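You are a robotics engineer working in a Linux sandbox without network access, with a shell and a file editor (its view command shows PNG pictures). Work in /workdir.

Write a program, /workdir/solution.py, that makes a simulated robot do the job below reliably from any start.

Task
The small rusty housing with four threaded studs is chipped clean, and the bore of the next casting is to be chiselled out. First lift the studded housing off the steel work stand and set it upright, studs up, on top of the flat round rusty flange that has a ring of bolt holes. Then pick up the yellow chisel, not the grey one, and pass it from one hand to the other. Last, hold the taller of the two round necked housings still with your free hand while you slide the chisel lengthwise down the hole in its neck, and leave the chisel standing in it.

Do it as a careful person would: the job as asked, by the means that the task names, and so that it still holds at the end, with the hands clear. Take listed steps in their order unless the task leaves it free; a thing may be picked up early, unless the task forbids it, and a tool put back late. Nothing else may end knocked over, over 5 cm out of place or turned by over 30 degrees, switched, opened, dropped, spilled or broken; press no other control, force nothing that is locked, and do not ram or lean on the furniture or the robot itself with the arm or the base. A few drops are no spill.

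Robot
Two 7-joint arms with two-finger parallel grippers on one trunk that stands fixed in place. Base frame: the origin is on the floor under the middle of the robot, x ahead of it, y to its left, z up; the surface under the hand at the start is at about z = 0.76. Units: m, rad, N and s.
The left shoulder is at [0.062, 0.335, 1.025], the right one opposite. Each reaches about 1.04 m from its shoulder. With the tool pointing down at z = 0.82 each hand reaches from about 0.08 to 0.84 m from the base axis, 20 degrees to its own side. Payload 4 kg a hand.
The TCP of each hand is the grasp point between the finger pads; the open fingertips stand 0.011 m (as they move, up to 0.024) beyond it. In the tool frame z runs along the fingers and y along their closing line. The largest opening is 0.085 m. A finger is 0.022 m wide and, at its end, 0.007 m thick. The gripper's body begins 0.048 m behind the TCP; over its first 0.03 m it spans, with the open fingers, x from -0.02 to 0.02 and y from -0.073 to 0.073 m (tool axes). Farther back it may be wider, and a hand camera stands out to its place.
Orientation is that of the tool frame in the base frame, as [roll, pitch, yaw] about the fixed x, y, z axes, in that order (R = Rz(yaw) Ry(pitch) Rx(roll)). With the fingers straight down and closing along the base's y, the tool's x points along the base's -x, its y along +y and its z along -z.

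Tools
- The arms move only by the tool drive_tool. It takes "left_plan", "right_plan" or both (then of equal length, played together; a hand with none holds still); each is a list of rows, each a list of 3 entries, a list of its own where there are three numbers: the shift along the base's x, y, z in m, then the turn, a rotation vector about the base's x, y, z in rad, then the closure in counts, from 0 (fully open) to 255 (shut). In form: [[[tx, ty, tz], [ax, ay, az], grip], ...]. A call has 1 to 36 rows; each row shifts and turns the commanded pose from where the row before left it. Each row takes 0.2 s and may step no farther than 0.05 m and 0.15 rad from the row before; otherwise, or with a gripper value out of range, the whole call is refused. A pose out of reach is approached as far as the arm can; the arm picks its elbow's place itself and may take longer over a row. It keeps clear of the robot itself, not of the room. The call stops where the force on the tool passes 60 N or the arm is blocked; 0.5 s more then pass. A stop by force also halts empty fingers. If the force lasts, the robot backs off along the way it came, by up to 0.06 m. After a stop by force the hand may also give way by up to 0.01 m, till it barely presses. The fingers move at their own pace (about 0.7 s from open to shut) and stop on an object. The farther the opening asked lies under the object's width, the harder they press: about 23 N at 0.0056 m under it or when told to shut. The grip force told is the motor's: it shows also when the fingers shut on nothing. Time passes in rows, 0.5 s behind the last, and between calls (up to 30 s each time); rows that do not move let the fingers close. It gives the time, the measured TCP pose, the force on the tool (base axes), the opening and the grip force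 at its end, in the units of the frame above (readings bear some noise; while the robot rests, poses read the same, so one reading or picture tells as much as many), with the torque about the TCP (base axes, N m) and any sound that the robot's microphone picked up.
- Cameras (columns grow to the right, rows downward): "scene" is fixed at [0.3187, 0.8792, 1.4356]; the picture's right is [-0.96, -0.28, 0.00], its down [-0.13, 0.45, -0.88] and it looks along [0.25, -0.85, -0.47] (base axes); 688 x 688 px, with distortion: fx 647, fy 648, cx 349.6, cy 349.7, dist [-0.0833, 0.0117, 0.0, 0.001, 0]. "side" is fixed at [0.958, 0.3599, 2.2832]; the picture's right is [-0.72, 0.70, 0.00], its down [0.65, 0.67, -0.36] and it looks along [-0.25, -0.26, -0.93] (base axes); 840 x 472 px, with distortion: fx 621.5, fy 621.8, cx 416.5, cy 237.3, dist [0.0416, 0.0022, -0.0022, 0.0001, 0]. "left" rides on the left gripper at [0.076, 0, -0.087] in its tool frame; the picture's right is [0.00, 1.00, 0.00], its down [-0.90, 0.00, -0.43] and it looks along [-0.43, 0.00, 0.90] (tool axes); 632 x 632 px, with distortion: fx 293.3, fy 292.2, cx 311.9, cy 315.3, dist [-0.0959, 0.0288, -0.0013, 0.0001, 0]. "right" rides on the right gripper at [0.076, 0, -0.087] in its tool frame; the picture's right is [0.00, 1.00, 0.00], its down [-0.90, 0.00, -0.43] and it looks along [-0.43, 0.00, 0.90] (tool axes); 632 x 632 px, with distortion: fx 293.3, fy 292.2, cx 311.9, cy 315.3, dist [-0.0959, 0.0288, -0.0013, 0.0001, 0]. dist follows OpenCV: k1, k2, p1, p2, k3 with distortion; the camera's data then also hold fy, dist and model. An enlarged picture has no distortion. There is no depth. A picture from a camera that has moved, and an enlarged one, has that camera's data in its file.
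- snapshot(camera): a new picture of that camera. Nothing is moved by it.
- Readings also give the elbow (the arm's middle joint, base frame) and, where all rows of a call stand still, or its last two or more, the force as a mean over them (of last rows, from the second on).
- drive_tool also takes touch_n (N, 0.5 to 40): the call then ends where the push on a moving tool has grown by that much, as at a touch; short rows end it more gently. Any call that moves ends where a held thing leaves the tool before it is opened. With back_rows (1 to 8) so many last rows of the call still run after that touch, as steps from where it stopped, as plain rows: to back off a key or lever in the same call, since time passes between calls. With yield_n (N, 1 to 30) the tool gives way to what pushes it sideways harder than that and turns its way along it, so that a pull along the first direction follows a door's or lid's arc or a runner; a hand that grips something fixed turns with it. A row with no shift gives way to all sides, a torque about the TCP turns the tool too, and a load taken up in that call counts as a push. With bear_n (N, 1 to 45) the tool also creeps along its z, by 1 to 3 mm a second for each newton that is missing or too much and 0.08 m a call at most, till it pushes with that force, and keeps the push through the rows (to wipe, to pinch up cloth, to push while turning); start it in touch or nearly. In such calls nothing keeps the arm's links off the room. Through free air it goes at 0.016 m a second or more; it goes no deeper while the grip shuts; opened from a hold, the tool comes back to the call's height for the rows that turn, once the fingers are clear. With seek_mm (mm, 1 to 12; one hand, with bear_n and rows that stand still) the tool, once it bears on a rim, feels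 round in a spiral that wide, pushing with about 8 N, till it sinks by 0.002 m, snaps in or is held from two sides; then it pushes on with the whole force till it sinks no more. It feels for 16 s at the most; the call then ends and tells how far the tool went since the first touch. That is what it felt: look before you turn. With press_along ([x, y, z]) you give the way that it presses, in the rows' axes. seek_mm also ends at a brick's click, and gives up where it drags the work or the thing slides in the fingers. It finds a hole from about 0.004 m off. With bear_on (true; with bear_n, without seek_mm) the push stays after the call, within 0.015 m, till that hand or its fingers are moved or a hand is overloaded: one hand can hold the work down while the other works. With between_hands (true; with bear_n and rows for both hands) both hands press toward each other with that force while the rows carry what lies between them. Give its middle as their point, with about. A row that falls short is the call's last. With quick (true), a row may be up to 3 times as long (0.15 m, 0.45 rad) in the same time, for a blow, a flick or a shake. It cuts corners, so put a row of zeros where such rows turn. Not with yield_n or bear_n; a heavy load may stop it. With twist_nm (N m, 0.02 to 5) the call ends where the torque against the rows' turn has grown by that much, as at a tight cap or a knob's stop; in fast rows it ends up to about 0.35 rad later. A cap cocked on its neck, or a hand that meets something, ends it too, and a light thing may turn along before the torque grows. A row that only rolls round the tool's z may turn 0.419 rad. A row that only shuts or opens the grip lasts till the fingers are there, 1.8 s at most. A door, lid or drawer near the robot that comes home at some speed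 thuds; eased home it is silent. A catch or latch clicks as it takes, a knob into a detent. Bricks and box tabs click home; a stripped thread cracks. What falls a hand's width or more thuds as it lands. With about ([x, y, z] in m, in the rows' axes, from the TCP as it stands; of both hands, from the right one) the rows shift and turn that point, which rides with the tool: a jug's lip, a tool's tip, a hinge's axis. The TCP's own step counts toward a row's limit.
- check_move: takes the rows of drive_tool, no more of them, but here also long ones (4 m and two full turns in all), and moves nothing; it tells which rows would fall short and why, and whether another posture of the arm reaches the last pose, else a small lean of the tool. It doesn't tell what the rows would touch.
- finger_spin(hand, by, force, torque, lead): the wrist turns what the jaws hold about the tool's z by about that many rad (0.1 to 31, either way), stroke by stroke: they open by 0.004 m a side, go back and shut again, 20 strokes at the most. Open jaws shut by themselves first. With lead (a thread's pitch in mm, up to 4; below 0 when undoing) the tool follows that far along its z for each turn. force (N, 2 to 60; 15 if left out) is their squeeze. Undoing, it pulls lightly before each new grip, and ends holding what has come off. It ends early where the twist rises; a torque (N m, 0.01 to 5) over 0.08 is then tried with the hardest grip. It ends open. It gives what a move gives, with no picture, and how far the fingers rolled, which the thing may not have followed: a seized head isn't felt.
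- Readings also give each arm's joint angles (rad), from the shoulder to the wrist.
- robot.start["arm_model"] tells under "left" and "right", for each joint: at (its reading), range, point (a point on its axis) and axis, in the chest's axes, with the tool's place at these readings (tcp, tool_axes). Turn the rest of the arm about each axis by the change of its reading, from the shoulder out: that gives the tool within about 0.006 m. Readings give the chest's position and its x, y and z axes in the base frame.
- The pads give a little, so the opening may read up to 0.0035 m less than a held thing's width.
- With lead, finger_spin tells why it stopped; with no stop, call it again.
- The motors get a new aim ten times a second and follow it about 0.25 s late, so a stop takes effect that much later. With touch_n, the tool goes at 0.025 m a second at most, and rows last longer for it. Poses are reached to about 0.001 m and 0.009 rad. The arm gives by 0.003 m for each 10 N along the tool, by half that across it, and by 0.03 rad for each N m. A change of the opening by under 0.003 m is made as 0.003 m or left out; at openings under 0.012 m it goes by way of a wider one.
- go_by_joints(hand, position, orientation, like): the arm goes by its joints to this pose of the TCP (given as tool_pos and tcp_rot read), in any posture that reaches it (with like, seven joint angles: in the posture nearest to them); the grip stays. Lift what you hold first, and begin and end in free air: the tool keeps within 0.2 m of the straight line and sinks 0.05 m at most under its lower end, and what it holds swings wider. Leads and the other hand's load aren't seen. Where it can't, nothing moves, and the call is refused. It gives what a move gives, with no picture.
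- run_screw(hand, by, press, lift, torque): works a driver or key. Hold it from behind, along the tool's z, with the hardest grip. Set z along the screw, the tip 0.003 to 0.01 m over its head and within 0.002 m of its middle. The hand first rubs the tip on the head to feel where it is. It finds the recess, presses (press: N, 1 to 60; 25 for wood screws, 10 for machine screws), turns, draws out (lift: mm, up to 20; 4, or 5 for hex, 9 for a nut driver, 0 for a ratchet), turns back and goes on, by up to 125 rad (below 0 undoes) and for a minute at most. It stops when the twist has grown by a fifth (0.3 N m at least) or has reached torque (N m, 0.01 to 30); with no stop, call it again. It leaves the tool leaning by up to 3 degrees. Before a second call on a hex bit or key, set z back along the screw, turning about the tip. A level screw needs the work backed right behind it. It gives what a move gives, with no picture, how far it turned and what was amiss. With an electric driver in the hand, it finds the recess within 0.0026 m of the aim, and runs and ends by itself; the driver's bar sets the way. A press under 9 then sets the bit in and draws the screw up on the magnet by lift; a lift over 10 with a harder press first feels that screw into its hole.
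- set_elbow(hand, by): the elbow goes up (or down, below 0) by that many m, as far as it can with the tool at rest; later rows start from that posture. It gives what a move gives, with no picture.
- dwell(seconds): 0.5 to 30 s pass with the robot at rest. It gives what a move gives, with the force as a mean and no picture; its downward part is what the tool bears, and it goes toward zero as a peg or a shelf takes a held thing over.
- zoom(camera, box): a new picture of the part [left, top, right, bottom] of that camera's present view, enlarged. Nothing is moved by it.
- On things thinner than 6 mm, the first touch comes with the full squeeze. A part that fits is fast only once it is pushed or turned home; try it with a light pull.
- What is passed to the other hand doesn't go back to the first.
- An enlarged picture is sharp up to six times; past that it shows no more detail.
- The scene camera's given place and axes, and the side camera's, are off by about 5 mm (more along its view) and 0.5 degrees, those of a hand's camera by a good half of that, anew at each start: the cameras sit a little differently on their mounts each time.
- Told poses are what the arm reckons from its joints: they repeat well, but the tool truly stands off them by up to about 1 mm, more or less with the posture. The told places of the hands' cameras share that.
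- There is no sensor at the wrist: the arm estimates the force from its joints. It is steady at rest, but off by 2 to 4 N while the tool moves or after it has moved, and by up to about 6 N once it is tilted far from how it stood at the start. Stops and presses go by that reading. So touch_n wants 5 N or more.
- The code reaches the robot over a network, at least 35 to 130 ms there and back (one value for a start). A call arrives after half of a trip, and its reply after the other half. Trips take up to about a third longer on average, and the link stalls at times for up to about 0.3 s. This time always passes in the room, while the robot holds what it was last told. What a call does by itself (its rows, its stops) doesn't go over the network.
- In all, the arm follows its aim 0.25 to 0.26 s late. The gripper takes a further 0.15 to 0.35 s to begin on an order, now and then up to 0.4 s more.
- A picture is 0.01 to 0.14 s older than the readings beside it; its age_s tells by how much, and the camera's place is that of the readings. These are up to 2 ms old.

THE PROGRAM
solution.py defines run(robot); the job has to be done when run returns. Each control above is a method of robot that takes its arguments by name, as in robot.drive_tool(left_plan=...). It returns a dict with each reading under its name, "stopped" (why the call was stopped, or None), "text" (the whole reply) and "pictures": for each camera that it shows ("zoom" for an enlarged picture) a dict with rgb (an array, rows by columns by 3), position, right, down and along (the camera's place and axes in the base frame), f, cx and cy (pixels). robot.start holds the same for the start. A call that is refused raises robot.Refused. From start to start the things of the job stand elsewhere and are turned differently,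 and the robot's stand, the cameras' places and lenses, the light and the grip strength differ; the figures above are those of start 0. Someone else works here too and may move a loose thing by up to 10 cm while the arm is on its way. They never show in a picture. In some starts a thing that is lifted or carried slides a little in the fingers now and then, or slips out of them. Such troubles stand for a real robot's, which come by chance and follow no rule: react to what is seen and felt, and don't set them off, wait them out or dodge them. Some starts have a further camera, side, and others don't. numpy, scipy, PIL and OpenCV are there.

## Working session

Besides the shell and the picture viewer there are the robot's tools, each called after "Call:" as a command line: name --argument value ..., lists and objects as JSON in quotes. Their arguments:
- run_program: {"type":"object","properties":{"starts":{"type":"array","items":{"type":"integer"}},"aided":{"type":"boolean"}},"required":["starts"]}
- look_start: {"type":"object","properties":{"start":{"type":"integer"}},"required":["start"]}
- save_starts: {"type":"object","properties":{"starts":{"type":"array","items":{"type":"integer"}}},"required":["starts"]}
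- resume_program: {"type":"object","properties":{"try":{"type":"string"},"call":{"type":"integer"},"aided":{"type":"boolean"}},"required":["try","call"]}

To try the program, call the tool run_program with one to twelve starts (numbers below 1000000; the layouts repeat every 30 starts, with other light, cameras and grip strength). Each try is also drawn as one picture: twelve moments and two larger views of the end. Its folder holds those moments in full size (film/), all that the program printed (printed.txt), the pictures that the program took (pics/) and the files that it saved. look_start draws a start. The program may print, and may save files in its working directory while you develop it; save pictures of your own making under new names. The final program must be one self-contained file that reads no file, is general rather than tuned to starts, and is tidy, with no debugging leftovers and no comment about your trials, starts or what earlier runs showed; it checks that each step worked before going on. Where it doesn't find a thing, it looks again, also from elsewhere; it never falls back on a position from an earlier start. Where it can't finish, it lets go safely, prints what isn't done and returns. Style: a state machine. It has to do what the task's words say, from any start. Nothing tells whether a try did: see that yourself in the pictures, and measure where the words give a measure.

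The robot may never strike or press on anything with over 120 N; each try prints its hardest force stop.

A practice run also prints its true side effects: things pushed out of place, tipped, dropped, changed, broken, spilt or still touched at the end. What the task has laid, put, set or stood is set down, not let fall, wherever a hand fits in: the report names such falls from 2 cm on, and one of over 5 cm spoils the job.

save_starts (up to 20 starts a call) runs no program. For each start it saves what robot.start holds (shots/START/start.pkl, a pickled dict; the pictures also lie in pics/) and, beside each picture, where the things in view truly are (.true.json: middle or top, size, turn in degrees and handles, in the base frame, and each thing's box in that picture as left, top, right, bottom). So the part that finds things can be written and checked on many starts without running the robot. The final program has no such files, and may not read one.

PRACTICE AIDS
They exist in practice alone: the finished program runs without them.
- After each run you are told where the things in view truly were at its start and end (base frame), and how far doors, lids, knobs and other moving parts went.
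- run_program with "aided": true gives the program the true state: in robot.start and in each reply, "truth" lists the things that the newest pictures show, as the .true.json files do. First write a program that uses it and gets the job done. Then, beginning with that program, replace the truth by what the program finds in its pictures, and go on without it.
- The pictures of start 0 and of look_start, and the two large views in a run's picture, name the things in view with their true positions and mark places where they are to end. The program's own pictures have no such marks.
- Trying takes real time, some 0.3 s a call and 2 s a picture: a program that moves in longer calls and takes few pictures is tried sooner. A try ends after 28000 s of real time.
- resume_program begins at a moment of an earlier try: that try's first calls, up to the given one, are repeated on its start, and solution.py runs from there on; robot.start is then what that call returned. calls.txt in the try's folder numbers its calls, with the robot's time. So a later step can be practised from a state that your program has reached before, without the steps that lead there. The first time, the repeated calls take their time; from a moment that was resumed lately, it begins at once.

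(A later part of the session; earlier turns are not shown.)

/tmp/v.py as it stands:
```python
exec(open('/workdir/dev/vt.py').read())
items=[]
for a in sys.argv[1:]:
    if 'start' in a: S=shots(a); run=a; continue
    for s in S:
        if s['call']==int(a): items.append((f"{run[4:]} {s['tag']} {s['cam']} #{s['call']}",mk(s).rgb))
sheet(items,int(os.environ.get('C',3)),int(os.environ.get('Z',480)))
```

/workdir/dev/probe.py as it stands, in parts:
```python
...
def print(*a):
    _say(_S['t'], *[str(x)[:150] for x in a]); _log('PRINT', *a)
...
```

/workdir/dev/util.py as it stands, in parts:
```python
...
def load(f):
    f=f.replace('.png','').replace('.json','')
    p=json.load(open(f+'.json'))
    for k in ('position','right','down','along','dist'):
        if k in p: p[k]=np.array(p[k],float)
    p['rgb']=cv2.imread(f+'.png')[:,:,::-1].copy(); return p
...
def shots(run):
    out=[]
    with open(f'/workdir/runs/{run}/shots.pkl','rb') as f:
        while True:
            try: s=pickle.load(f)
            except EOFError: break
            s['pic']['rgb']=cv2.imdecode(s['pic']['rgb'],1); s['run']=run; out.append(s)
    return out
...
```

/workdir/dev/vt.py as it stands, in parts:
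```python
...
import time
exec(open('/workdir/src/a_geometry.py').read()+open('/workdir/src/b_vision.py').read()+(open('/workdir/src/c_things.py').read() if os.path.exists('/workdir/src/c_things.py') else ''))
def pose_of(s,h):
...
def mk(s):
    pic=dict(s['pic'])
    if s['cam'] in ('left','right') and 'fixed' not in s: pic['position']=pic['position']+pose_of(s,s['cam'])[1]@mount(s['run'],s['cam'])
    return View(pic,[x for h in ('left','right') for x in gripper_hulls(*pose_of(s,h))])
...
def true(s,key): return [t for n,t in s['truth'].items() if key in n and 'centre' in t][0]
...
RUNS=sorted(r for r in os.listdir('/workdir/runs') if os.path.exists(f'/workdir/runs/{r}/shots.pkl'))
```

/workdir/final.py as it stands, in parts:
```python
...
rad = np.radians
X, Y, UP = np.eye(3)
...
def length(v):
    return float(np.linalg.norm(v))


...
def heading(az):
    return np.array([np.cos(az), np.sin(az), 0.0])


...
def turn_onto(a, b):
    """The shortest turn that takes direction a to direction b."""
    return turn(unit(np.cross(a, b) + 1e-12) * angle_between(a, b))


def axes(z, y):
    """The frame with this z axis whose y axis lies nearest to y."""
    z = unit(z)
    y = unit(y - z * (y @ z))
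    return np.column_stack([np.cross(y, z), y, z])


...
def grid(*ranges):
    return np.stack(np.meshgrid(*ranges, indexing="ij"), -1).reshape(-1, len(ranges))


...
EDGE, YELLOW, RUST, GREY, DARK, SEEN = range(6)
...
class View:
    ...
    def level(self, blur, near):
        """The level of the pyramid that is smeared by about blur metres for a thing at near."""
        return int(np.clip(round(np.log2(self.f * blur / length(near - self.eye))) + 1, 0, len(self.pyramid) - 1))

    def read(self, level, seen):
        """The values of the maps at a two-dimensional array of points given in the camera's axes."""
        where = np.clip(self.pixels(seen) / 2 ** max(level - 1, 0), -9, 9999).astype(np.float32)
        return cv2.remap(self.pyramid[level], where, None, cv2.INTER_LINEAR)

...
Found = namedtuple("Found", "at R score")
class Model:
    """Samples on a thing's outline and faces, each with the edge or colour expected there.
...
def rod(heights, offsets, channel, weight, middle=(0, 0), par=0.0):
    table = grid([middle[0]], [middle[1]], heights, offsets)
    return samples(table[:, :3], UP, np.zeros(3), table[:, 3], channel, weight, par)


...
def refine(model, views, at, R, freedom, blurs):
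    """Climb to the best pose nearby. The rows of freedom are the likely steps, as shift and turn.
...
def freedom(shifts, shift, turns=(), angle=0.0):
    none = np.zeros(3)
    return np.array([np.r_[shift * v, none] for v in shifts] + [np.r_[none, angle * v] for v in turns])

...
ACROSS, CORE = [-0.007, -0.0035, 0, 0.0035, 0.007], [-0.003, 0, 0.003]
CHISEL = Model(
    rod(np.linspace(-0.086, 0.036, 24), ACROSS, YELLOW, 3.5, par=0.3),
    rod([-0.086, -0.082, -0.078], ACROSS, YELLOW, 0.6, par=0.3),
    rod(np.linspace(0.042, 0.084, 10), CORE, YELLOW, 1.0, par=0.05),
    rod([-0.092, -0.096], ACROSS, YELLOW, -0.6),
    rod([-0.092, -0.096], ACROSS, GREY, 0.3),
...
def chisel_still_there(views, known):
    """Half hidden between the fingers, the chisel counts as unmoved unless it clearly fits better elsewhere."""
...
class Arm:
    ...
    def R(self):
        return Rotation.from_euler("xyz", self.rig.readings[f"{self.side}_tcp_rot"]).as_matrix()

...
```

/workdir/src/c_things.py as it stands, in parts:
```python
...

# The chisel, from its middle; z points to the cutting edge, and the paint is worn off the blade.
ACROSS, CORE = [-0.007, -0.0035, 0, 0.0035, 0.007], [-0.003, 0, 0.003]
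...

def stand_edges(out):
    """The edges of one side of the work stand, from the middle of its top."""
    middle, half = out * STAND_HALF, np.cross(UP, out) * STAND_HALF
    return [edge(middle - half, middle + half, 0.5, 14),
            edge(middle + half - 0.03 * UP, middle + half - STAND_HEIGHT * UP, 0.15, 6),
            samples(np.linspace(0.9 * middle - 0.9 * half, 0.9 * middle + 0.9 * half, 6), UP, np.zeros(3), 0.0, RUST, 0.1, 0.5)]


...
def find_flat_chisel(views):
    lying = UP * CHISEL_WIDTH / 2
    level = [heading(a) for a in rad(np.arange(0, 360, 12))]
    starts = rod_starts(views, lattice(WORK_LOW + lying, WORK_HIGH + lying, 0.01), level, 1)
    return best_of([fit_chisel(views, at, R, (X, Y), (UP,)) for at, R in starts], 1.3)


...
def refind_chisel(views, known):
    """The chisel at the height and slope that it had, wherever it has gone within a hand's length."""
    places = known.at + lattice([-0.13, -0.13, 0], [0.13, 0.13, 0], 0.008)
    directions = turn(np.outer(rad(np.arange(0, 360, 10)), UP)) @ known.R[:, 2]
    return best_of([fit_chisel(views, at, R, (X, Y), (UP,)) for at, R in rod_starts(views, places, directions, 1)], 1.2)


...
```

```bash
cd /workdir && ./lg 020_start1 'INJECT' 60 | grep -v '^#' | cut -c1-200; ./lg 020_start3 'INJECT' 90 | grep -v '^#' | cut -c1-200;  ./lg 020_start4 'INJECT' 70 | grep -v '^#' | cut -c1-200; grep -A12 '== find_chisel' runs/020_start1/log.txt | grep 'snap\|zoom'
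```

```text
INJECT
PRINT hold_casting: the chisel slipped out of the left hand
== recover
== find_chisel
   find_flat_chisel -> [0.511 0.119 0.771] z[-0.72 -0.7  -0.  ] s3.03 | true [0.54,0.152,0.771] y46.0 t180 
   find_loose_chisel -> [0.511 0.119 0.771] z[-0.72 -0.7  -0.  ] s3.03 | true [0.54,0.152,0.771] y46.0 t180 
== grip_chisel
   refind_chisel -> [0.531 0.14  0.771] z[ 0.7   0.72 -0.  ] s3.64 | true [0.54,0.152,0.771] y46.0 t180 
== grip_chisel
   refind_chisel -> [0.543 0.153 0.771] z[0.71 0.7  0.  ] s1.78 | true [0.54,0.152,0.771] y46.0 t180 
   refind_chisel -> None | true [0.54,0.152,0.771] y46.0 t180 
   chisel_still_there -> True | true [0.54,0.152,0.771] y46.0 t180 
== raise_chisel
== hold_casting
   find_mouths -> [0.743 0.363 0.878] z[0. 0. 1.] s2.66 | true [0.744,0.363,0.819] y-65.0 t0 
   sight_chisel -> True held [(([0.68 ,0.424,1.021]),([-0.,-0.,-1.]),'in tool',([-0.043, 0.   , 0.028]),([-0.97,-0.  , 0.26]))] | true [0.681,0.423,1.024] y-83.0 t89
   find_mouths -> [0.742 0.363 0.878] z[0. 0. 1.] s2.55 | true [0.744,0.363,0.819] y-65.0 t0 
== insert_chisel
   find_mouths -> [0.742 0.364 0.878] z[0. 0. 1.] s2.21 | true [0.744,0.363,0.819] y-65.0 t0 
   chisel_beside_mouth -> False held [(([0.743,0.362,0.981]),([ 0., 0.,-1.]),'in tool',([-0.043, 0.   , 0.028]),([-0.97,-0.  , 0.26]))] | true [0.744,0.361,0.984] y-40.0 t90
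   chisel_beside_mouth -> False held [(([0.743,0.365,0.873]),([-0.01,-0.  ,-1.  ]),'in tool',([-0.043, 0.   , 0.028]),([-0.97,-0.  , 0.26]))] | true [0.744,0.363,0.877] y-106.0 t90
== let_go
INJECT
PRINT hold_casting: the chisel slipped out of the left hand
== recover
== find_chisel
   find_flat_chisel -> [0.657 0.322 0.771] z[0.68 0.73 0.  ] s1.54 | true [0.656,0.339,0.809] y43.0 t180 
   find_propped_chisel -> [0.66  0.337 0.801] z[ 0.78  0.6  -0.19] s3.20 | true [0.656,0.339,0.809] y43.0 t180 
   find_loose_chisel -> [0.66  0.337 0.801] z[ 0.78  0.6  -0.19] s3.20 | true [0.656,0.339,0.809] y43.0 t180 
   find_flat_chisel -> [0.658 0.324 0.771] z[0.72 0.7  0.  ] s2.59 | true [0.656,0.339,0.809] y43.0 t180 
   find_propped_chisel -> [0.657 0.341 0.81 ] z[ 0.73  0.68 -0.01] s3.35 | true [0.656,0.339,0.809] y43.0 t180 
   find_loose_chisel -> [0.657 0.341 0.81 ] z[ 0.73  0.68 -0.01] s3.35 | true [0.656,0.339,0.809] y43.0 t180 
== grip_chisel
== find_chisel
   find_flat_chisel -> [0.648 0.332 0.771] z[0.66 0.75 0.  ] s1.58 | true [0.656,0.339,0.809] y43.0 t180 
   find_propped_chisel -> [0.657 0.342 0.808] z[ 0.72  0.68 -0.11] s3.46 | true [0.656,0.339,0.809] y43.0 t180 
   find_loose_chisel -> [0.657 0.342 0.808] z[ 0.72  0.68 -0.11] s3.46 | true [0.656,0.339,0.809] y43.0 t180 
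   find_flat_chisel -> [0.64  0.332 0.771] z[-0.69 -0.72 -0.  ] s2.18 | true [0.656,0.339,0.809] y43.0 t180 
   find_propped_chisel -> [0.657 0.342 0.808] z[ 0.73  0.68 -0.07] s3.50 | true [0.656,0.339,0.809] y43.0 t180 
   find_loose_chisel -> [0.657 0.342 0.808] z[ 0.73  0.68 -0.07] s3.50 | true [0.656,0.339,0.809] y43.0 t180 
== grip_chisel
   refind_chisel -> [0.657 0.34  0.808] z[ 0.72  0.69 -0.07] s3.56 | true [0.656,0.339,0.809] y43.0 t180 
   refind_chisel -> [0.662 0.346 0.809] z[0.73 0.68 0.07] s1.70 | true [0.656,0.339,0.809] y43.0 t180 
   chisel_still_there -> True | true [0.656,0.339,0.809] y43.0 t180 
== raise_chisel
== hold_casting
   find_mouths -> [0.748 0.313 0.875] z[0. 0. 1.] s2.72 | true [0.744,0.313,0.819] y-65.0 t0 
   sight_chisel -> True held [(([0.69 ,0.378,1.016]),([-0.01, 0.01,-1.  ]),'in tool',([-0.074,-0.   , 0.013]),([-1.  , 0.  ,-0.02]))] | true [0.689,0.378,1.014] y137.0 t91
   find_mouths -> [0.744 0.311 0.88 ] z[0. 0. 1.] s2.57 | true [0.744,0.313,0.819] y-65.0 t0 
== insert_chisel
   find_mouths -> [0.744 0.311 0.88 ] z[0. 0. 1.] s2.30 | true [0.744,0.313,0.819] y-65.0 t0 
   chisel_beside_mouth -> False held [(([0.744,0.312,0.984]),([-0.,-0.,-1.]),'in tool',([-0.074,-0.   , 0.013]),([-1.  , 0.  ,-0.02]))] | true [0.743,0.312,0.982] y-179.0 t90
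   chisel_beside_mouth -> False held [(([0.744,0.312,0.873]),([ 0.,-0.,-1.]),'in tool',([-0.074,-0.   , 0.013]),([-1.  , 0.  ,-0.02]))] | true [0.743,0.312,0.871] y164.0 t90
== let_go
== check_chisel
   chisel_stands_in_bore -> True held [] | true [0.748,0.307,0.858] y133.0 t94
PRINT The job is done.
INJECT
PRINT insert_chisel: the chisel slipped out of the left hand
== recover
== retake_chisel
   chisel_stands_in_bore -> False held [] | true [0.696,0.539,0.771] y-38.0 t44
== recover
== find_chisel
   find_flat_chisel -> [0.694 0.545 0.771] z[ 0.78 -0.63 -0.  ] s3.41 | true [0.696,0.539,0.771] y-38.0 t44 
   find_loose_chisel -> [0.694 0.545 0.771] z[ 0.78 -0.63 -0.  ] s3.41 | true [0.696,0.539,0.771] y-38.0 t44 
== grip_chisel
   refind_chisel -> [0.697 0.536 0.771] z[ 0.79 -0.61  0.  ] s3.91 | true [0.696,0.539,0.771] y-38.0 t44 
   refind_chisel -> [0.701 0.534 0.771] z[ 0.79 -0.61 -0.  ] s3.34 | true [0.696,0.539,0.771] y-38.0 t44 
   chisel_still_there -> True | true [0.696,0.539,0.771] y-38.0 t44 
== raise_chisel
== hold_casting
   find_mouths -> [0.744 0.312 0.879] z[0. 0. 1.] s2.71 | true [0.744,0.313,0.819] y-65.0 t0 
   sight_chisel -> True held [(([0.685,0.376,1.022]),([ 0.01,-0.01,-1.  ]),'in tool',([-0.043, 0.   , 0.031]),([-0.96, 0.  , 0.27]))] | true [0.684,0.379,1.025] y-50.0 t91
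   find_mouths -> [0.744 0.312 0.879] z[0. 0. 1.] s2.62 | true [0.744,0.313,0.819] y-65.0 t0 
== insert_chisel
   find_mouths -> [0.744 0.312 0.879] z[0. 0. 1.] s2.37 | true [0.744,0.313,0.819] y-65.0 t0 
   chisel_beside_mouth -> False held [(([0.743,0.311,0.982]),([-0.,-0.,-1.]),'in tool',([-0.043, 0.   , 0.031]),([-0.96, 0.  , 0.27]))] | true [0.742,0.313,0.984] y-82.0 t90
   chisel_beside_mouth -> False held [(([0.745,0.311,0.872]),([ 0., 0.,-1.]),'in tool',([-0.043, 0.   , 0.031]),([-0.96, 0.  , 0.27]))] | true [0.744,0.313,0.874] y-37.0 t90
== let_go
== check_chisel
   chisel_stands_in_bore -> True held [] | true [0.736,0.314,0.857] y-2.0 t95
#81 201.7 snapshot left
#83 206.8 snapshot left
```

```bash
cd /workdir && python3 /tmp/v.py 020_start1 81 83 87 92 95 48
```

```text
(no output)
```

View /workdir/view/a.png

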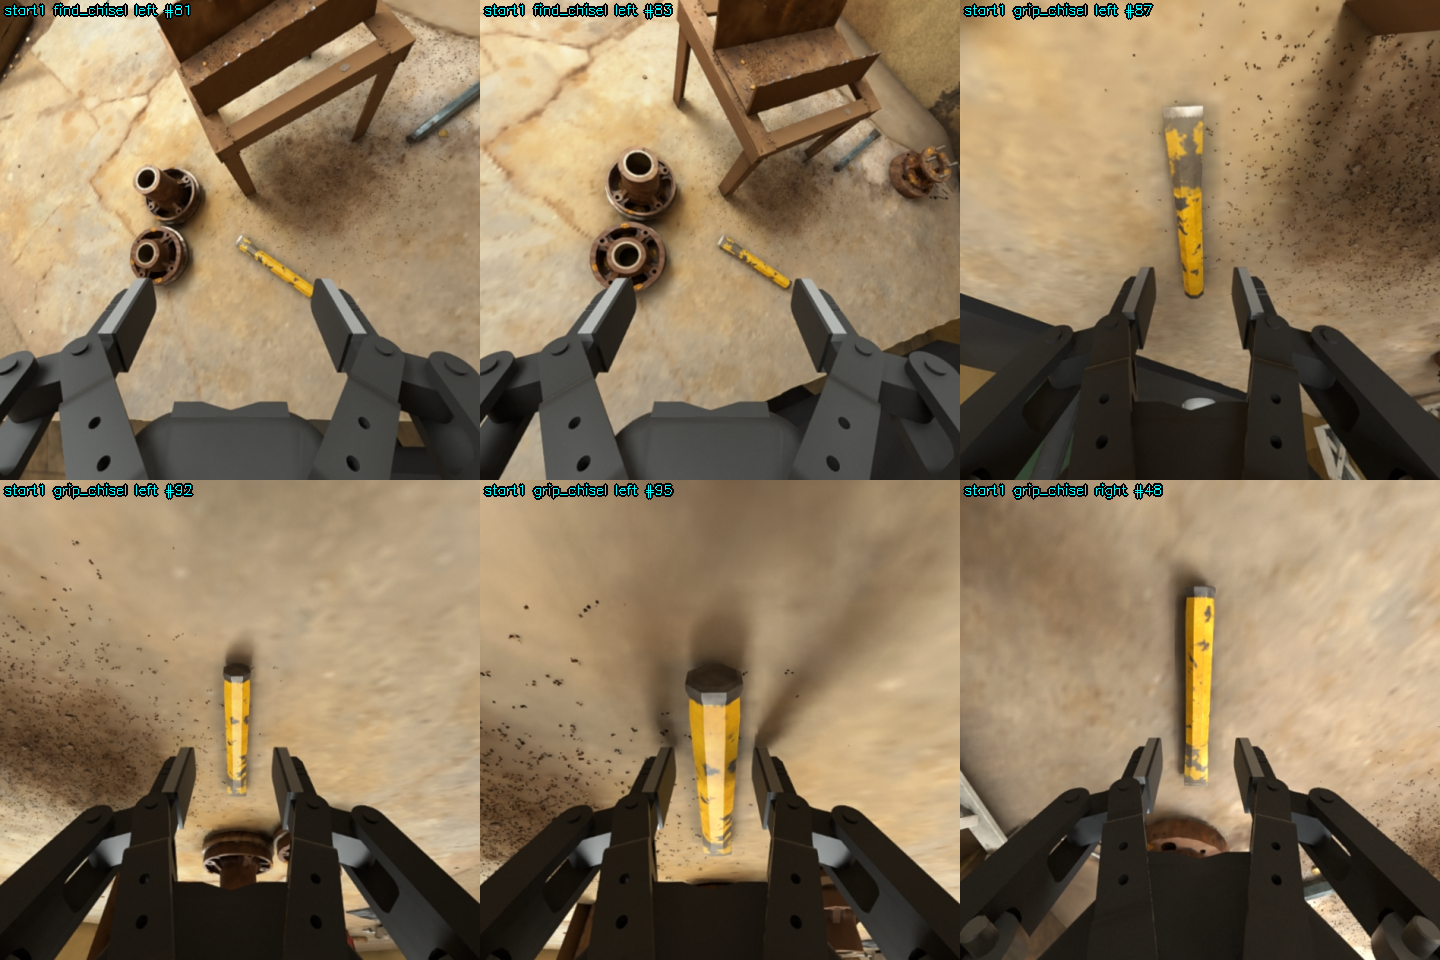

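```bash
cd /workdir && cat > /tmp/n0.py <<'E'
exec(open('/workdir/dev/vt.py').read())
# collect flat-chisel cases, the off-nominal faces above all
cases=[]; seen=set()
for run in RUNS:
    S=shots(run); groups=[]
    for s in S:
        if s['tag'] not in('survey','find_chisel','grip_chisel') or 'fixed' not in s: continue
        try: t=true(s,'yellow')
        except IndexError: continue
        if t['centre'][2]>0.775: continue
        key=(s['tag'],tuple(t['centre']))
        if s['tag']!='grip_chisel' and groups and groups[-1][0]==key and len(groups[-1][1])<(6 if s['tag']=='survey' else 2): groups[-1][1].append(s)
        else: groups.append((key,[s],t))
    for key,G,t in groups:
        k=(run.split('start')[1],key,round(G[0]['read'][G[0]['cam']+'_tool_pos'][2],1))
        if k in seen or (key[0]=='survey' and len(G)<4): continue
        seen.add(k); cases.append((run,key[0],G,t))
print(len(cases),Counter((c[1],c[3]['tilt']) for c in cases))
pickle.dump(cases,open('/tmp/chisel_cases.pkl','wb'))
E
python3 /tmp/n0.py; ls -la /tmp/chisel_cases.pkl
```

```text
185 Counter({('grip_chisel', 0): 81, ('survey', 0): 28, ('find_chisel', 0): 28, ('grip_chisel', 136): 10, ('grip_chisel', 180): 8, ('grip_chisel', 90): 7, ('find_chisel', 180): 5, ('find_chisel', 136): 5, ('find_chisel', 90): 4, ('find_chisel', 44): 4, ('grip_chisel', 44): 4, ('grip_chisel', 2): 1})
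-rw-r--r-- 1 agent agent 436550342 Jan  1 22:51 /tmp/chisel_cases.pkl
```

```bash
cd /workdir && cat > /tmp/n1.py <<'E'
exec(open('/workdir/dev/vt.py').read())
cases=pickle.load(open('/tmp/chisel_cases.pkl','rb'))
# profiles along the true line: every 2 mm from -0.26 to 0.26
ZS=np.arange(-0.26,0.2601,0.002); out=[]
def prof(view,at,R,offs,ch,cross=False):
    res=[]
    P=at+np.outer(ZS,R[:,2]); seen=(P-view.eye)@view.axes.T; along=view.axes@R[:,2]
    side=np.cross(along,seen); side/=np.linalg.norm(side,axis=1)[:,None]
    lv=view.level(0.001,at)
    for o in offs:
        v=view.read(lv,(seen+side*o)[None])[0]
        du,dv=side[:,1],-side[:,0]
        e=(v[:,0]*(du*du-dv*dv)+v[:,1]*2*du*dv)/(du*du+dv*dv+1e-12)
        res.append(np.c_[e,v[:,2:]])
    return np.array(res)
OFF=[-0.016,-0.0115,-0.007,-0.0035,0,0.0035,0.007,0.0115,0.016]
for run,tag,G,t in cases:
    V=[mk(s) for s in G]; c=np.array(t['centre']); R=turn_onto(UP,heading(rad(t['yaw'])))
    f=refine(CHISEL,V,c,R,freedom((heading(rad(t['yaw']+90)),),0.002,(UP,),0.01),(0.0015,0.001))
    out.append((run,tag,G[0]['call'],t['tilt'],G[0]['read'][G[0]['cam']+'_tool_pos'][2],f.score,sum(prof(v,f.at,f.R,OFF,0) for v in V)))
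pickle.dump(out,open('/tmp/chisel_prof.pkl','wb'))
import matplotlib; matplotlib.use('Agg'); import matplotlib.pyplot as plt
fig,ax=plt.subplots(4,1,figsize=(14,11))
for tilt in (0,44,90,136,180):
    A=np.sum([o[-1]/max(o[-1][4,:,5].max(),1e-3) for o in out if o[3]==tilt],axis=0); n=A[4,:,5]+1e-6
    for a,y in zip(ax,(A[2:7,:,1].mean(0),A[2:7,:,3].mean(0),A[[1,7],:,0].mean(0),A[2:7,:,0].mean(0))): a.plot(ZS,y/n,label=str(tilt)); a.set_xlim(-.16,.16); a.grid(True)
for a,n in zip(ax,('yellow','grey','outline edge','core edge')): a.set_title(n)
ax[0].legend(); plt.tight_layout(); plt.savefig('/workdir/view/a.png',dpi=80)
E
time python3 /tmp/n1.py
```

```text
Traceback (most recent call last):
  File "/tmp/n1.py", line 22, in <module>
    import matplotlib; matplotlib.use('Agg'); import matplotlib.pyplot as plt
    ^^^^^^^^^^^^^^^^^
ModuleNotFoundError: No module named 'matplotlib'

real	0m33.043s
user	0m33.784s
sys	0m1.039s
```

```bash
cd /workdir && cat > /tmp/n2.py <<'E'
import pickle,numpy as np
np.set_printoptions(precision=2,suppress=True,linewidth=220)
out=pickle.load(open('/tmp/chisel_prof.pkl','rb')); ZS=np.arange(-0.26,0.2601,0.002)
zz=np.r_[-0.12,-0.11,-0.104,-0.1,-0.096,-0.092,-0.088,-0.08,-0.04,0,0.03,0.04,0.05,0.06,0.07,0.08,0.088,0.092,0.096,0.1,0.11]; I=np.round((zz+0.26)/0.002).astype(int)
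print('z      ',(zz*1000).astype(int))
for name,f in (('yellow',lambda A:A[2:7,:,1].mean(0)),('grey',lambda A:A[2:7,:,3].mean(0)),('outl',lambda A:A[[1,7],:,0].mean(0)),('core',lambda A:A[2:7,:,0].mean(0))):
  for tilt in (0,44,90,136,180):
    A=np.sum([o[-1]/max(o[-1][4,:,5].max(),1e-3) for o in out if o[3]==tilt],axis=0); n=A[4,:,5]+1e-6
    print(f'{name:6s}{tilt:4d}',(f(A)/n)[I])
E
python3 /tmp/n2.py
```

```text
z       [-120 -110 -104 -100  -96  -92  -88  -80  -40    0   30   40   50   60   70   80   88   92   96  100  110]
yellow   0 [0.   0.   0.   0.01 0.03 0.32 0.85 0.84 0.94 0.97 0.96 0.83 0.49 0.4  0.17 0.68 0.09 0.01 0.   0.   0.  ]
yellow  44 [0.   0.   0.   0.   0.04 0.3  0.58 0.78 0.94 0.96 0.94 0.82 0.6  0.38 0.22 0.36 0.13 0.04 0.01 0.   0.  ]
yellow  90 [0.   0.   0.02 0.05 0.11 0.37 0.94 0.98 0.96 0.94 0.8  0.66 0.31 0.18 0.24 0.25 0.18 0.07 0.01 0.01 0.  ]
yellow 136 [0.02 0.04 0.08 0.09 0.14 0.42 0.83 0.94 0.9  0.93 0.76 0.57 0.28 0.09 0.27 0.43 0.16 0.06 0.01 0.   0.  ]
yellow 180 [0.   0.   0.04 0.15 0.22 0.59 0.91 0.96 0.93 0.88 0.64 0.74 0.19 0.01 0.3  0.42 0.   0.   0.   0.   0.  ]
grey     0 [0.57 0.56 0.57 0.67 0.75 0.29 0.04 0.03 0.   0.   0.   0.01 0.08 0.07 0.17 0.02 0.23 0.6  0.72 0.67 0.65]
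grey    44 [0.77 0.69 0.65 0.62 0.56 0.32 0.23 0.04 0.   0.   0.   0.01 0.05 0.09 0.14 0.06 0.15 0.31 0.48 0.55 0.53]
grey    90 [0.27 0.19 0.22 0.34 0.58 0.19 0.01 0.   0.   0.   0.01 0.01 0.03 0.06 0.08 0.06 0.12 0.19 0.26 0.32 0.35]
grey   136 [0.32 0.22 0.27 0.41 0.5  0.19 0.05 0.   0.03 0.   0.05 0.1  0.15 0.21 0.09 0.02 0.17 0.3  0.36 0.43 0.52]
grey   180 [0.17 0.24 0.2  0.3  0.37 0.06 0.06 0.   0.02 0.   0.06 0.02 0.16 0.28 0.12 0.07 0.24 0.46 0.55 0.34 0.28]
outl     0 [ 0.   -0.02 -0.02 -0.04  0.26  0.18  0.45  0.64  0.72  0.71  0.66  0.39  0.43  0.43  0.17  0.26  0.1  -0.04 -0.18 -0.12 -0.05]
outl    44 [ 0.01 -0.06 -0.11 -0.07  0.38  0.24  0.38  0.66  0.68  0.72  0.65  0.5   0.44  0.37  0.42  0.44  0.21  0.08 -0.02 -0.04  0.01]
outl    90 [ 0.07 -0.01 -0.01  0.04  0.33  0.22  0.61  0.71  0.8   0.62  0.49  0.33  0.25  0.21  0.22  0.17  0.05 -0.02 -0.04 -0.08  0.  ]
outl   136 [-0.   -0.    0.02 -0.02  0.31  0.27  0.53  0.67  0.74  0.63  0.58  0.44  0.42  0.39  0.42  0.47  0.32  0.22  0.16  0.07  0.02]
outl   180 [ 0.01  0.    0.01 -0.07  0.31  0.23  0.53  0.72  0.69  0.6   0.48  0.38  0.26  0.34  0.22  0.4   0.04 -0.09 -0.06 -0.02 -0.07]
core     0 [-0.   -0.04 -0.12 -0.3  -0.11 -0.31  0.05  0.31  0.29  0.3   0.29  0.14  0.25  0.25 -0.07 -0.   -0.19 -0.19 -0.36 -0.23 -0.08]
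core    44 [-0.02 -0.13 -0.38 -0.4  -0.09 -0.28  0.04  0.27  0.36  0.34  0.32  0.19  0.32  0.33  0.23  0.24  0.13 -0.03 -0.24 -0.17  0.01]
core    90 [ 0.03 -0.05 -0.16 -0.31 -0.09 -0.38  0.14  0.25  0.25  0.23  0.2   0.1   0.2   0.36  0.42  0.34  0.31  0.11  0.01 -0.01 -0.01]
core   136 [-0.01 -0.03 -0.09 -0.36 -0.13 -0.28  0.08  0.27  0.25  0.23  0.13  0.05 -0.    0.19  0.23  0.34  0.19  0.02 -0.05 -0.12 -0.04]
core   180 [-0.02 -0.06 -0.2  -0.31 -0.09 -0.31  0.15  0.28  0.28  0.24  0.22  0.   -0.01  0.15  0.02  0.24 -0.12 -0.23 -0.17 -0.21 -0.15]
```

```bash
cd /workdir && cat > /tmp/n3.py <<'E'
exec(open('/workdir/dev/vt.py').read())
out=pickle.load(open('/tmp/chisel_prof.pkl','rb')); ZS=np.arange(-0.26,0.2601,0.002)
OFF=np.array([-0.016,-0.0115,-0.007,-0.0035,0,0.0035,0.007,0.0115,0.016]); D=np.arange(-0.1,0.1001,0.002)
def curves(M,A):
    z=M.place[:,2]; r=[]
    for sg in (1,-1):
        zi=np.clip(np.round((D[:,None]+sg*z+0.26)/0.002).astype(int),0,len(ZS)-1); oi=np.abs(OFF-M.offset[:,None]).argmin(1)
        r.append((A[oi[None],zi]*M.weight).sum((1,2)))
    return r
def ev(name,M,show=0):
    rows=[]
    for o in out:
        A=o[-1]; a,b=curves(M,A); good=a[np.abs(D)<=0.014].max(); bad=max(b.max(),a[np.abs(D)>0.024].max())
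        n=max(1,min(2,A[4,130,5])); rows.append(((good-bad)/max(abs(good),.5),good/max(1,A[4,130,5]),o[:5],b.max()>=bad))
    low=[r for r in rows if r[2][4]>0.8]
    m=np.array([r[0] for r in low]); g=np.array([r[1] for r in low]); m2=np.array([r[0] for r in rows if r[2][4]<=0.8])
    print(name,'margin pct',np.percentile(m,[0,2,5,10,25,50]).round(2),'neg',(m<0).sum(),'/',len(m),'score',np.percentile(g,[0,5,50]).round(2),'| near neg',(m2<0).sum(),len(m2))
    for r in sorted(low)[:show]: print('   ',round(r[0],2),round(r[1],2),r[2],r[3])
ev('now',CHISEL,8)
def make(bl=1.0,blpar=0.05,behind=-1.5,eb=0.0,ebehind=0.0,endE=0.0,tipE=0.0,sh=3.5,ahead=-1.5):
    return Model(
    rod(np.linspace(-0.086, 0.036, 24), ACROSS, YELLOW, sh, par=0.3),
    rod([-0.086, -0.082, -0.078], ACROSS, YELLOW, 0.6, par=0.3),
    rod(np.linspace(0.042, 0.084, 10), ACROSS, YELLOW, bl, par=blpar),
    rod([-0.092, -0.096], ACROSS, YELLOW, -0.6),
    rod([-0.092, -0.096], ACROSS, GREY, 0.3),
    rod(np.linspace(-0.14,-0.104,8), ACROSS, YELLOW, behind),
    rod([0.105, 0.12, 0.135], CORE, YELLOW, ahead),
    rod(np.linspace(-0.09, 0.09, 18), [-0.016, 0.016], YELLOW, -2.0),
    rod(np.linspace(-0.096, 0.04, 20), [-0.0115, 0.0115], EDGE, 0.8, par=0.2),
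    rod(np.linspace(0.046, 0.082, 7), [-0.0115, 0.0115], EDGE, eb, par=0.1),
    rod(np.linspace(-0.135,-0.105,6), [-0.0115, 0.0115], EDGE, ebehind),
    rod([-0.1], ACROSS, EDGE, endE),rod([0.096], ACROSS, EDGE, tipE),
    rod([-0.089], ACROSS, EDGE, -0.2))
ev('across',make())
ev('behind3',make(behind=-3))
ev('edges',make(eb=0.5,ebehind=-0.5))
ev('both',make(behind=-3,eb=0.5,ebehind=-0.5))
ev('both+',make(bl=1.5,behind=-3,eb=0.7,ebehind=-0.7),6)
ev('both+ends',make(bl=1.5,behind=-3,eb=0.7,ebehind=-0.7,endE=-0.2,tipE=-0.2),6)
ev('par',make(bl=1.5,blpar=0.15,behind=-3,eb=0.6,ebehind=-0.6),6)
E
python3 /tmp/n3.py
```

```text
now margin pct [-0.1   0.04  0.05  0.08  0.11  0.13] neg 1 / 133 score [2.23 2.92 3.7 ] | near neg 4 52
    -0.1 2.99 ('020_start2', 'grip_chisel', 90, 136, 0.8652) True
    0.03 2.32 ('020_start2', 'find_chisel', 80, 136, 1.1292) True
    0.03 3.32 ('016_start8', 'survey', 2, 0, 1.2149) True
    0.04 3.32 ('011_start20', 'find_chisel', 54, 0, 1.1283) True
    0.04 2.9 ('020_start1', 'find_chisel', 81, 180, 1.1288) True
    0.05 3.38 ('010_start20', 'survey', 2, 0, 1.2153) True
    0.05 2.94 ('014_start25', 'survey', 2, 0, 1.2152) True
    0.05 3.41 ('013_start15', 'find_chisel', 79, 0, 1.1289) True
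across margin pct [-0.01  0.02  0.06  0.08  0.11  0.13] neg 1 / 133 score [2.23 2.89 3.71] | near neg 6 52
behind3 margin pct [-0.01  0.04  0.06  0.08  0.11  0.13] neg 1 / 133 score [2.23 2.89 3.71] | near neg 6 52
edges margin pct [-0.03 -0.    0.02  0.03  0.05  0.08] neg 4 / 133 score [2.25 3.01 3.81] | near neg 7 52
both margin pct [-0.03 -0.    0.02  0.03  0.05  0.08] neg 4 / 133 score [2.25 3.01 3.81] | near neg 7 52
both+ margin pct [-0.11 -0.08 -0.07 -0.06 -0.02  0.01] neg 53 / 133 score [2.25 3.19 4.06] | near neg 10 52
    -0.11 3.22 ('020_start1', 'find_chisel', 81, 180, 1.1288) True
    -0.09 3.92 ('013_start15', 'find_chisel', 79, 0, 1.1289) True
    -0.08 3.41 ('013_start19', 'find_chisel', 81, 0, 1.1554) True
    -0.08 3.65 ('016_start9', 'survey', 2, 0, 1.2154) True
    -0.08 3.4 ('019_start11', 'survey', 2, 0, 1.2143) True
    -0.07 3.93 ('010_start15', 'find_chisel', 40, 0, 1.1301) True
both+ends margin pct [-0.1  -0.09 -0.07 -0.06 -0.03 -0.01] neg 75 / 133 score [2.25 3.31 4.13] | near neg 12 52
    -0.1 4.52 ('019_start12', 'survey', 2, 0, 1.2151) True
    -0.09 4.0 ('013_start15', 'find_chisel', 79, 0, 1.1289) True
    -0.09 3.34 ('020_start1', 'find_chisel', 81, 180, 1.1288) True
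    -0.09 3.91 ('008_start0', 'find_chisel', 47, 0, 1.1274) True
    -0.08 3.77 ('016_start9', 'survey', 2, 0, 1.2154) True
    -0.08 3.48 ('013_start19', 'find_chisel', 81, 0, 1.1554) True
par margin pct [-0.12 -0.07 -0.06 -0.04 -0.01  0.02] neg 44 / 133 score [2.25 3.03 3.89] | near neg 7 52
    -0.12 3.04 ('020_start1', 'find_chisel', 81, 180, 1.1288) True
    -0.09 3.72 ('013_start15', 'find_chisel', 79, 0, 1.1289) True
    -0.08 3.23 ('013_start19', 'find_chisel', 81, 0, 1.1554) True
    -0.07 3.2 ('020_start2', 'grip_chisel', 90, 136, 0.8652) False
    -0.06 3.5 ('016_start9', 'survey', 2, 0, 1.2154) True
    -0.06 3.26 ('019_start11', 'survey', 2, 0, 1.2143) True
```

```bash
cd /workdir && cat > /tmp/n4.py <<'E'
src=open('/tmp/n3.py').read(); exec(src[:src.index("ev('now'")])
from scipy.optimize import minimize
zr=lambda a,b: np.arange(a,b+1e-6,0.004)
G={'shank head':(zr(-0.086,-0.046),ACROSS,YELLOW),'shank mid':(zr(-0.042,0.034),ACROSS,YELLOW),'y38':(zr(0.038,0.046),ACROSS,YELLOW),'worn':(zr(0.052,0.072),ACROSS,YELLOW),'patch':(zr(0.076,0.084),ACROSS,YELLOW),
 'tip':(zr(0.09,0.098),ACROSS,YELLOW),'cap':(zr(-0.096,-0.092),ACROSS,YELLOW),'behind':(zr(-0.14,-0.104),ACROSS,YELLOW),
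 'e head':(zr(-0.086,-0.05),[-.0115,.0115],EDGE),'e blade':(zr(0.046,0.082),[-.0115,.0115],EDGE),'e behind':(zr(-0.135,-0.105),[-.0115,.0115],EDGE),'x end':([-0.1],ACROSS,EDGE),'x cap':([-0.091],ACROSS,EDGE)}
names=list(G); Ms=[Model(rod(z,o,c,1.0)) for z,o,c in G.values()]
data=[]
for o in out:
    A=o[-1]/max(1,o[-1][4,130,5])
    base=np.r_[tuple(curves(CHISEL,A))]; F=np.stack([np.r_[tuple(curves(M,A))] for M in Ms],1)
    good=np.r_[np.abs(D)<=0.008,np.zeros(len(D),bool)]; bad=np.r_[np.abs(D)>0.024,np.ones(len(D),bool)]
    data.append((base,F,good,bad,1.0 if o[4]>0.8 else 0.3))
def lse(x,T=0.03): m=x.max(); return m+T*np.log(np.exp((x-m)/T).sum())
for lam in (0.02,0.004):
    def loss(w): return sum(k*np.logaddexp(0,(lse((b+F@w)[bad])-lse((b+F@w)[good])+0.5)/0.2) for b,F,good,bad,k in data)/len(data)+lam*w@w
    w=minimize(loss,np.zeros(len(Ms)),method='L-BFGS-B').x
    print(dict(zip(names,w.round(2).tolist())))
    class M: pass
    M.place=np.vstack([CHISEL.place]+[m.place for m in Ms]); M.offset=np.r_[tuple([CHISEL.offset]+[m.offset for m in Ms])]; M.weight=np.vstack([CHISEL.weight]+[m.weight*x for m,x in zip(Ms,w)])
    ev(f'lam{lam}',M,4)
E
python3 /tmp/n4.py
```

```text
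{'shank head': 0.34, 'shank mid': 0.32, 'y38': 0.09, 'worn': -1.14, 'patch': 0.69, 'tip': -0.17, 'cap': 0.11, 'behind': -0.49, 'e head': 0.24, 'e blade': 0.03, 'e behind': -0.51, 'x end': -0.28, 'x cap': -0.33}
lam0.02 margin pct [0.04 0.09 0.15 0.19 0.23 0.25] neg 0 / 133 score [2.84 3.59 4.84] | near neg 4 52
    0.04 3.43 ('014_start25', 'survey', 2, 0, 1.2152) True
    0.06 2.84 ('011_start10', 'grip_chisel', 48, 0, 0.8045) True
    0.09 4.31 ('010_start20', 'survey', 2, 0, 1.2153) True
    0.1 4.27 ('020_start2', 'grip_chisel', 90, 136, 0.8652) True
{'shank head': 0.3, 'shank mid': 0.87, 'y38': 0.2, 'worn': -1.72, 'patch': 1.19, 'tip': -0.83, 'cap': 0.02, 'behind': -1.15, 'e head': 0.24, 'e blade': 0.09, 'e behind': -0.88, 'x end': -0.37, 'x cap': -0.68}
lam0.004 margin pct [0.05 0.11 0.15 0.2  0.24 0.25] neg 0 / 133 score [3.31 4.18 5.74] | near neg 3 52
    0.05 4.03 ('014_start25', 'survey', 2, 0, 1.2152) True
    0.11 5.12 ('010_start20', 'survey', 2, 0, 1.2153) True
    0.11 3.31 ('011_start10', 'grip_chisel', 48, 0, 0.8045) True
    0.11 4.84 ('014_start29', 'survey', 2, 0, 1.2143) True
```

```bash
cd /workdir && python3 - <<'E'
s=open('src/c_things.py').read()
a=s.index("# The chisel, from its middle"); b=s.index("def stand_edges")
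new='''# The chisel, from its middle; z points to the cutting edge, and the paint is worn off most of the blade.
ACROSS, CORE, OUTLINE = [-0.007, -0.0035, 0, 0.0035, 0.007], [-0.003, 0, 0.003], [-0.0115, 0.0115]
CHISEL = Model(
    rod(np.linspace(-0.086, 0.042, 24), ACROSS, YELLOW, 3.6, par=0.3),
    rod([-0.086, -0.082, -0.078], ACROSS, YELLOW, 0.6, par=0.3),
    rod([0.054, 0.062, 0.07], ACROSS, YELLOW, -0.6),
    rod([0.076, 0.08, 0.084], ACROSS, YELLOW, 0.9, par=0.1),
    rod([-0.092, -0.096], ACROSS, YELLOW, -0.5),
    rod([-0.092, -0.096], ACROSS, GREY, 0.3),
    rod([-0.14, -0.13, -0.12, -0.112, -0.104, 0.105, 0.12, 0.135], CORE, YELLOW, -3.5),
    rod(np.linspace(-0.09, 0.09, 18), [-0.016, 0.016], YELLOW, -2.0),
    rod(np.linspace(-0.096, 0.04, 20), OUTLINE, EDGE, 0.8, par=0.2),
    rod([-0.135, -0.125, -0.115, -0.105], OUTLINE, EDGE, -0.5),
    rod([-0.1, -0.091, -0.089], ACROSS, EDGE, -0.7))


'''
open('/tmp/c_old.py','w').write(s)
open('src/c_things.py','w').write(s[:a]+new+s[b:])
E
cat > /tmp/n5.py <<'E'
src=open('/tmp/n3.py').read(); exec(src[:src.index("def make")])
E
python3 /tmp/n5.py
cat > /tmp/n6.py <<'E'
exec(open('/workdir/dev/vt.py').read())
cases=pickle.load(open('/tmp/chisel_cases.pkl','rb')); rows=[]
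for run,tag,G,t in cases:
    V=[mk(s) for s in G]; c=np.array(t['centre']); d=heading(rad(t['yaw'])); h=G[0]['read'][G[0]['cam']+'_tool_pos'][2]
    f=refind_chisel(V,Found(c+[0.03,-0.04,0],turn_onto(UP,X),0)) if tag=='grip_chisel' else find_flat_chisel(V)
    e=f and length(f.at-c)*1e3; rows.append((tag,h>0.8,e or 999,f.score if f else 0))
    if not f or e>12 or f.R[:,2]@d<0.9: print(run,tag,G[0]['call'],f'h{h:.2f} tilt',t['tilt'],f and (round(e),round(f.R[:,2]@d,2),round(f.score,2)),flush=True)
for k in sorted({r[:2] for r in rows}):
    A=np.array([r[2:] for r in rows if r[:2]==k]); print(k,len(A),'err',np.percentile(A[:,0],[50,90]).round(1),'score',np.percentile(A[:,1],[0,5,50]).round(2))
E
time python3 /tmp/n6.py
```

```text
now margin pct [0.01 0.14 0.16 0.23 0.26 0.28] neg 0 / 133 score [2.26 2.64 3.76] | near neg 4 52
    0.01 2.56 ('014_start25', 'survey', 2, 0, 1.2152) True
    0.12 4.51 ('013_start17', 'survey', 2, 0, 1.2143) True
    0.12 3.28 ('010_start20', 'survey', 2, 0, 1.2153) True
    0.15 3.11 ('014_start29', 'survey', 2, 0, 1.2143) True
    0.16 3.34 ('014_start28', 'survey', 2, 0, 1.2143) True
    0.16 2.66 ('014_start27', 'survey', 2, 0, 1.2149) True
    0.16 2.26 ('011_start10', 'grip_chisel', 48, 0, 0.8045) True
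    0.16 2.54 ('016_start3', 'survey', 2, 0, 1.2156) True
010_start15 grip_chisel 67 h0.79 tilt 90 (52, np.float64(1.0), 1.75)
010_start15 find_chisel 73 h1.11 tilt 90 (14, np.float64(1.0), 3.23)
011_start20 grip_chisel 48 h0.79 tilt 0 (69, np.float64(-1.0), 2.13)
012_start15 grip_chisel 118 h0.88 tilt 180 (12, np.float64(1.0), 3.42)
015_start22 grip_chisel 51 h0.79 tilt 0 (28, np.float64(1.0), 2.2)
019_start5 grip_chisel 63 h0.79 tilt 2 (46, np.float64(1.0), 2.31)
020_start1 grip_chisel 95 h0.79 tilt 180 None
020_start2 grip_chisel 90 h0.87 tilt 136 (18, np.float64(1.0), 3.45)
020_start2 grip_chisel 98 h0.79 tilt 136 (76, np.float64(-1.0), 2.38)
('find_chisel', True) 46 err [3.7 6.4] score [2.59 2.72 3.69]
('grip_chisel', False) 52 err [ 1.7 26. ] score [0.   1.71 3.06]
('grip_chisel', True) 59 err [1.7 2.9] score [2.28 3.42 3.92]
('survey', True) 28 err [3.8 5.3] score [2.49 2.83 3.91]
real	2m32.613s
user	2m30.903s
sys	0m3.383s
```

```bash
cd /workdir && cat > /tmp/n7.py <<'E'
exec(open('/workdir/dev/vt.py').read())
cases=pickle.load(open('/tmp/chisel_cases.pkl','rb')); rng=np.random.default_rng(1); L=[]
for run,tag,G,t in cases:
    h=G[0]['read'][G[0]['cam']+'_tool_pos'][2]
    if h>0.8: continue
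    V=[mk(s) for s in G]; c=np.array(t['centre']); d=heading(rad(t['yaw']))
    known=Found(c+rng.normal(0,0.002,3)*[1,1,0],turn_onto(UP,d),0)
    now=refine(CHISEL,V,known.at,known.R,freedom((X,Y),0.001,(UP,),0.01),(0.0015,0.001)); ok=chisel_still_there(V,known); L.append(now.score)
    if not ok or now.score<1.6: print(run,G[0]['call'],t['tilt'],ok,round(now.score,2),((now.at-known.at)@known.R).round(3),'tcp off',round(length((np.array(G[0]['read'][G[0]['cam']+'_tool_pos'])-c)[:2]),3))
print(np.percentile(L,[0,5,25,50]))
E
python3 /tmp/n7.py
```

```text
010_start15 67 90 True 1.57 [ 0.006  0.002 -0.   ] tcp off 0.083
010_start18 64 0 True 1.56 [0.    0.    0.002] tcp off 0.079
020_start1 95 180 True 0.96 [-0.001  0.001  0.006] tcp off 0.046
[0.96176058 1.61906313 2.46000987 3.05874836]
```

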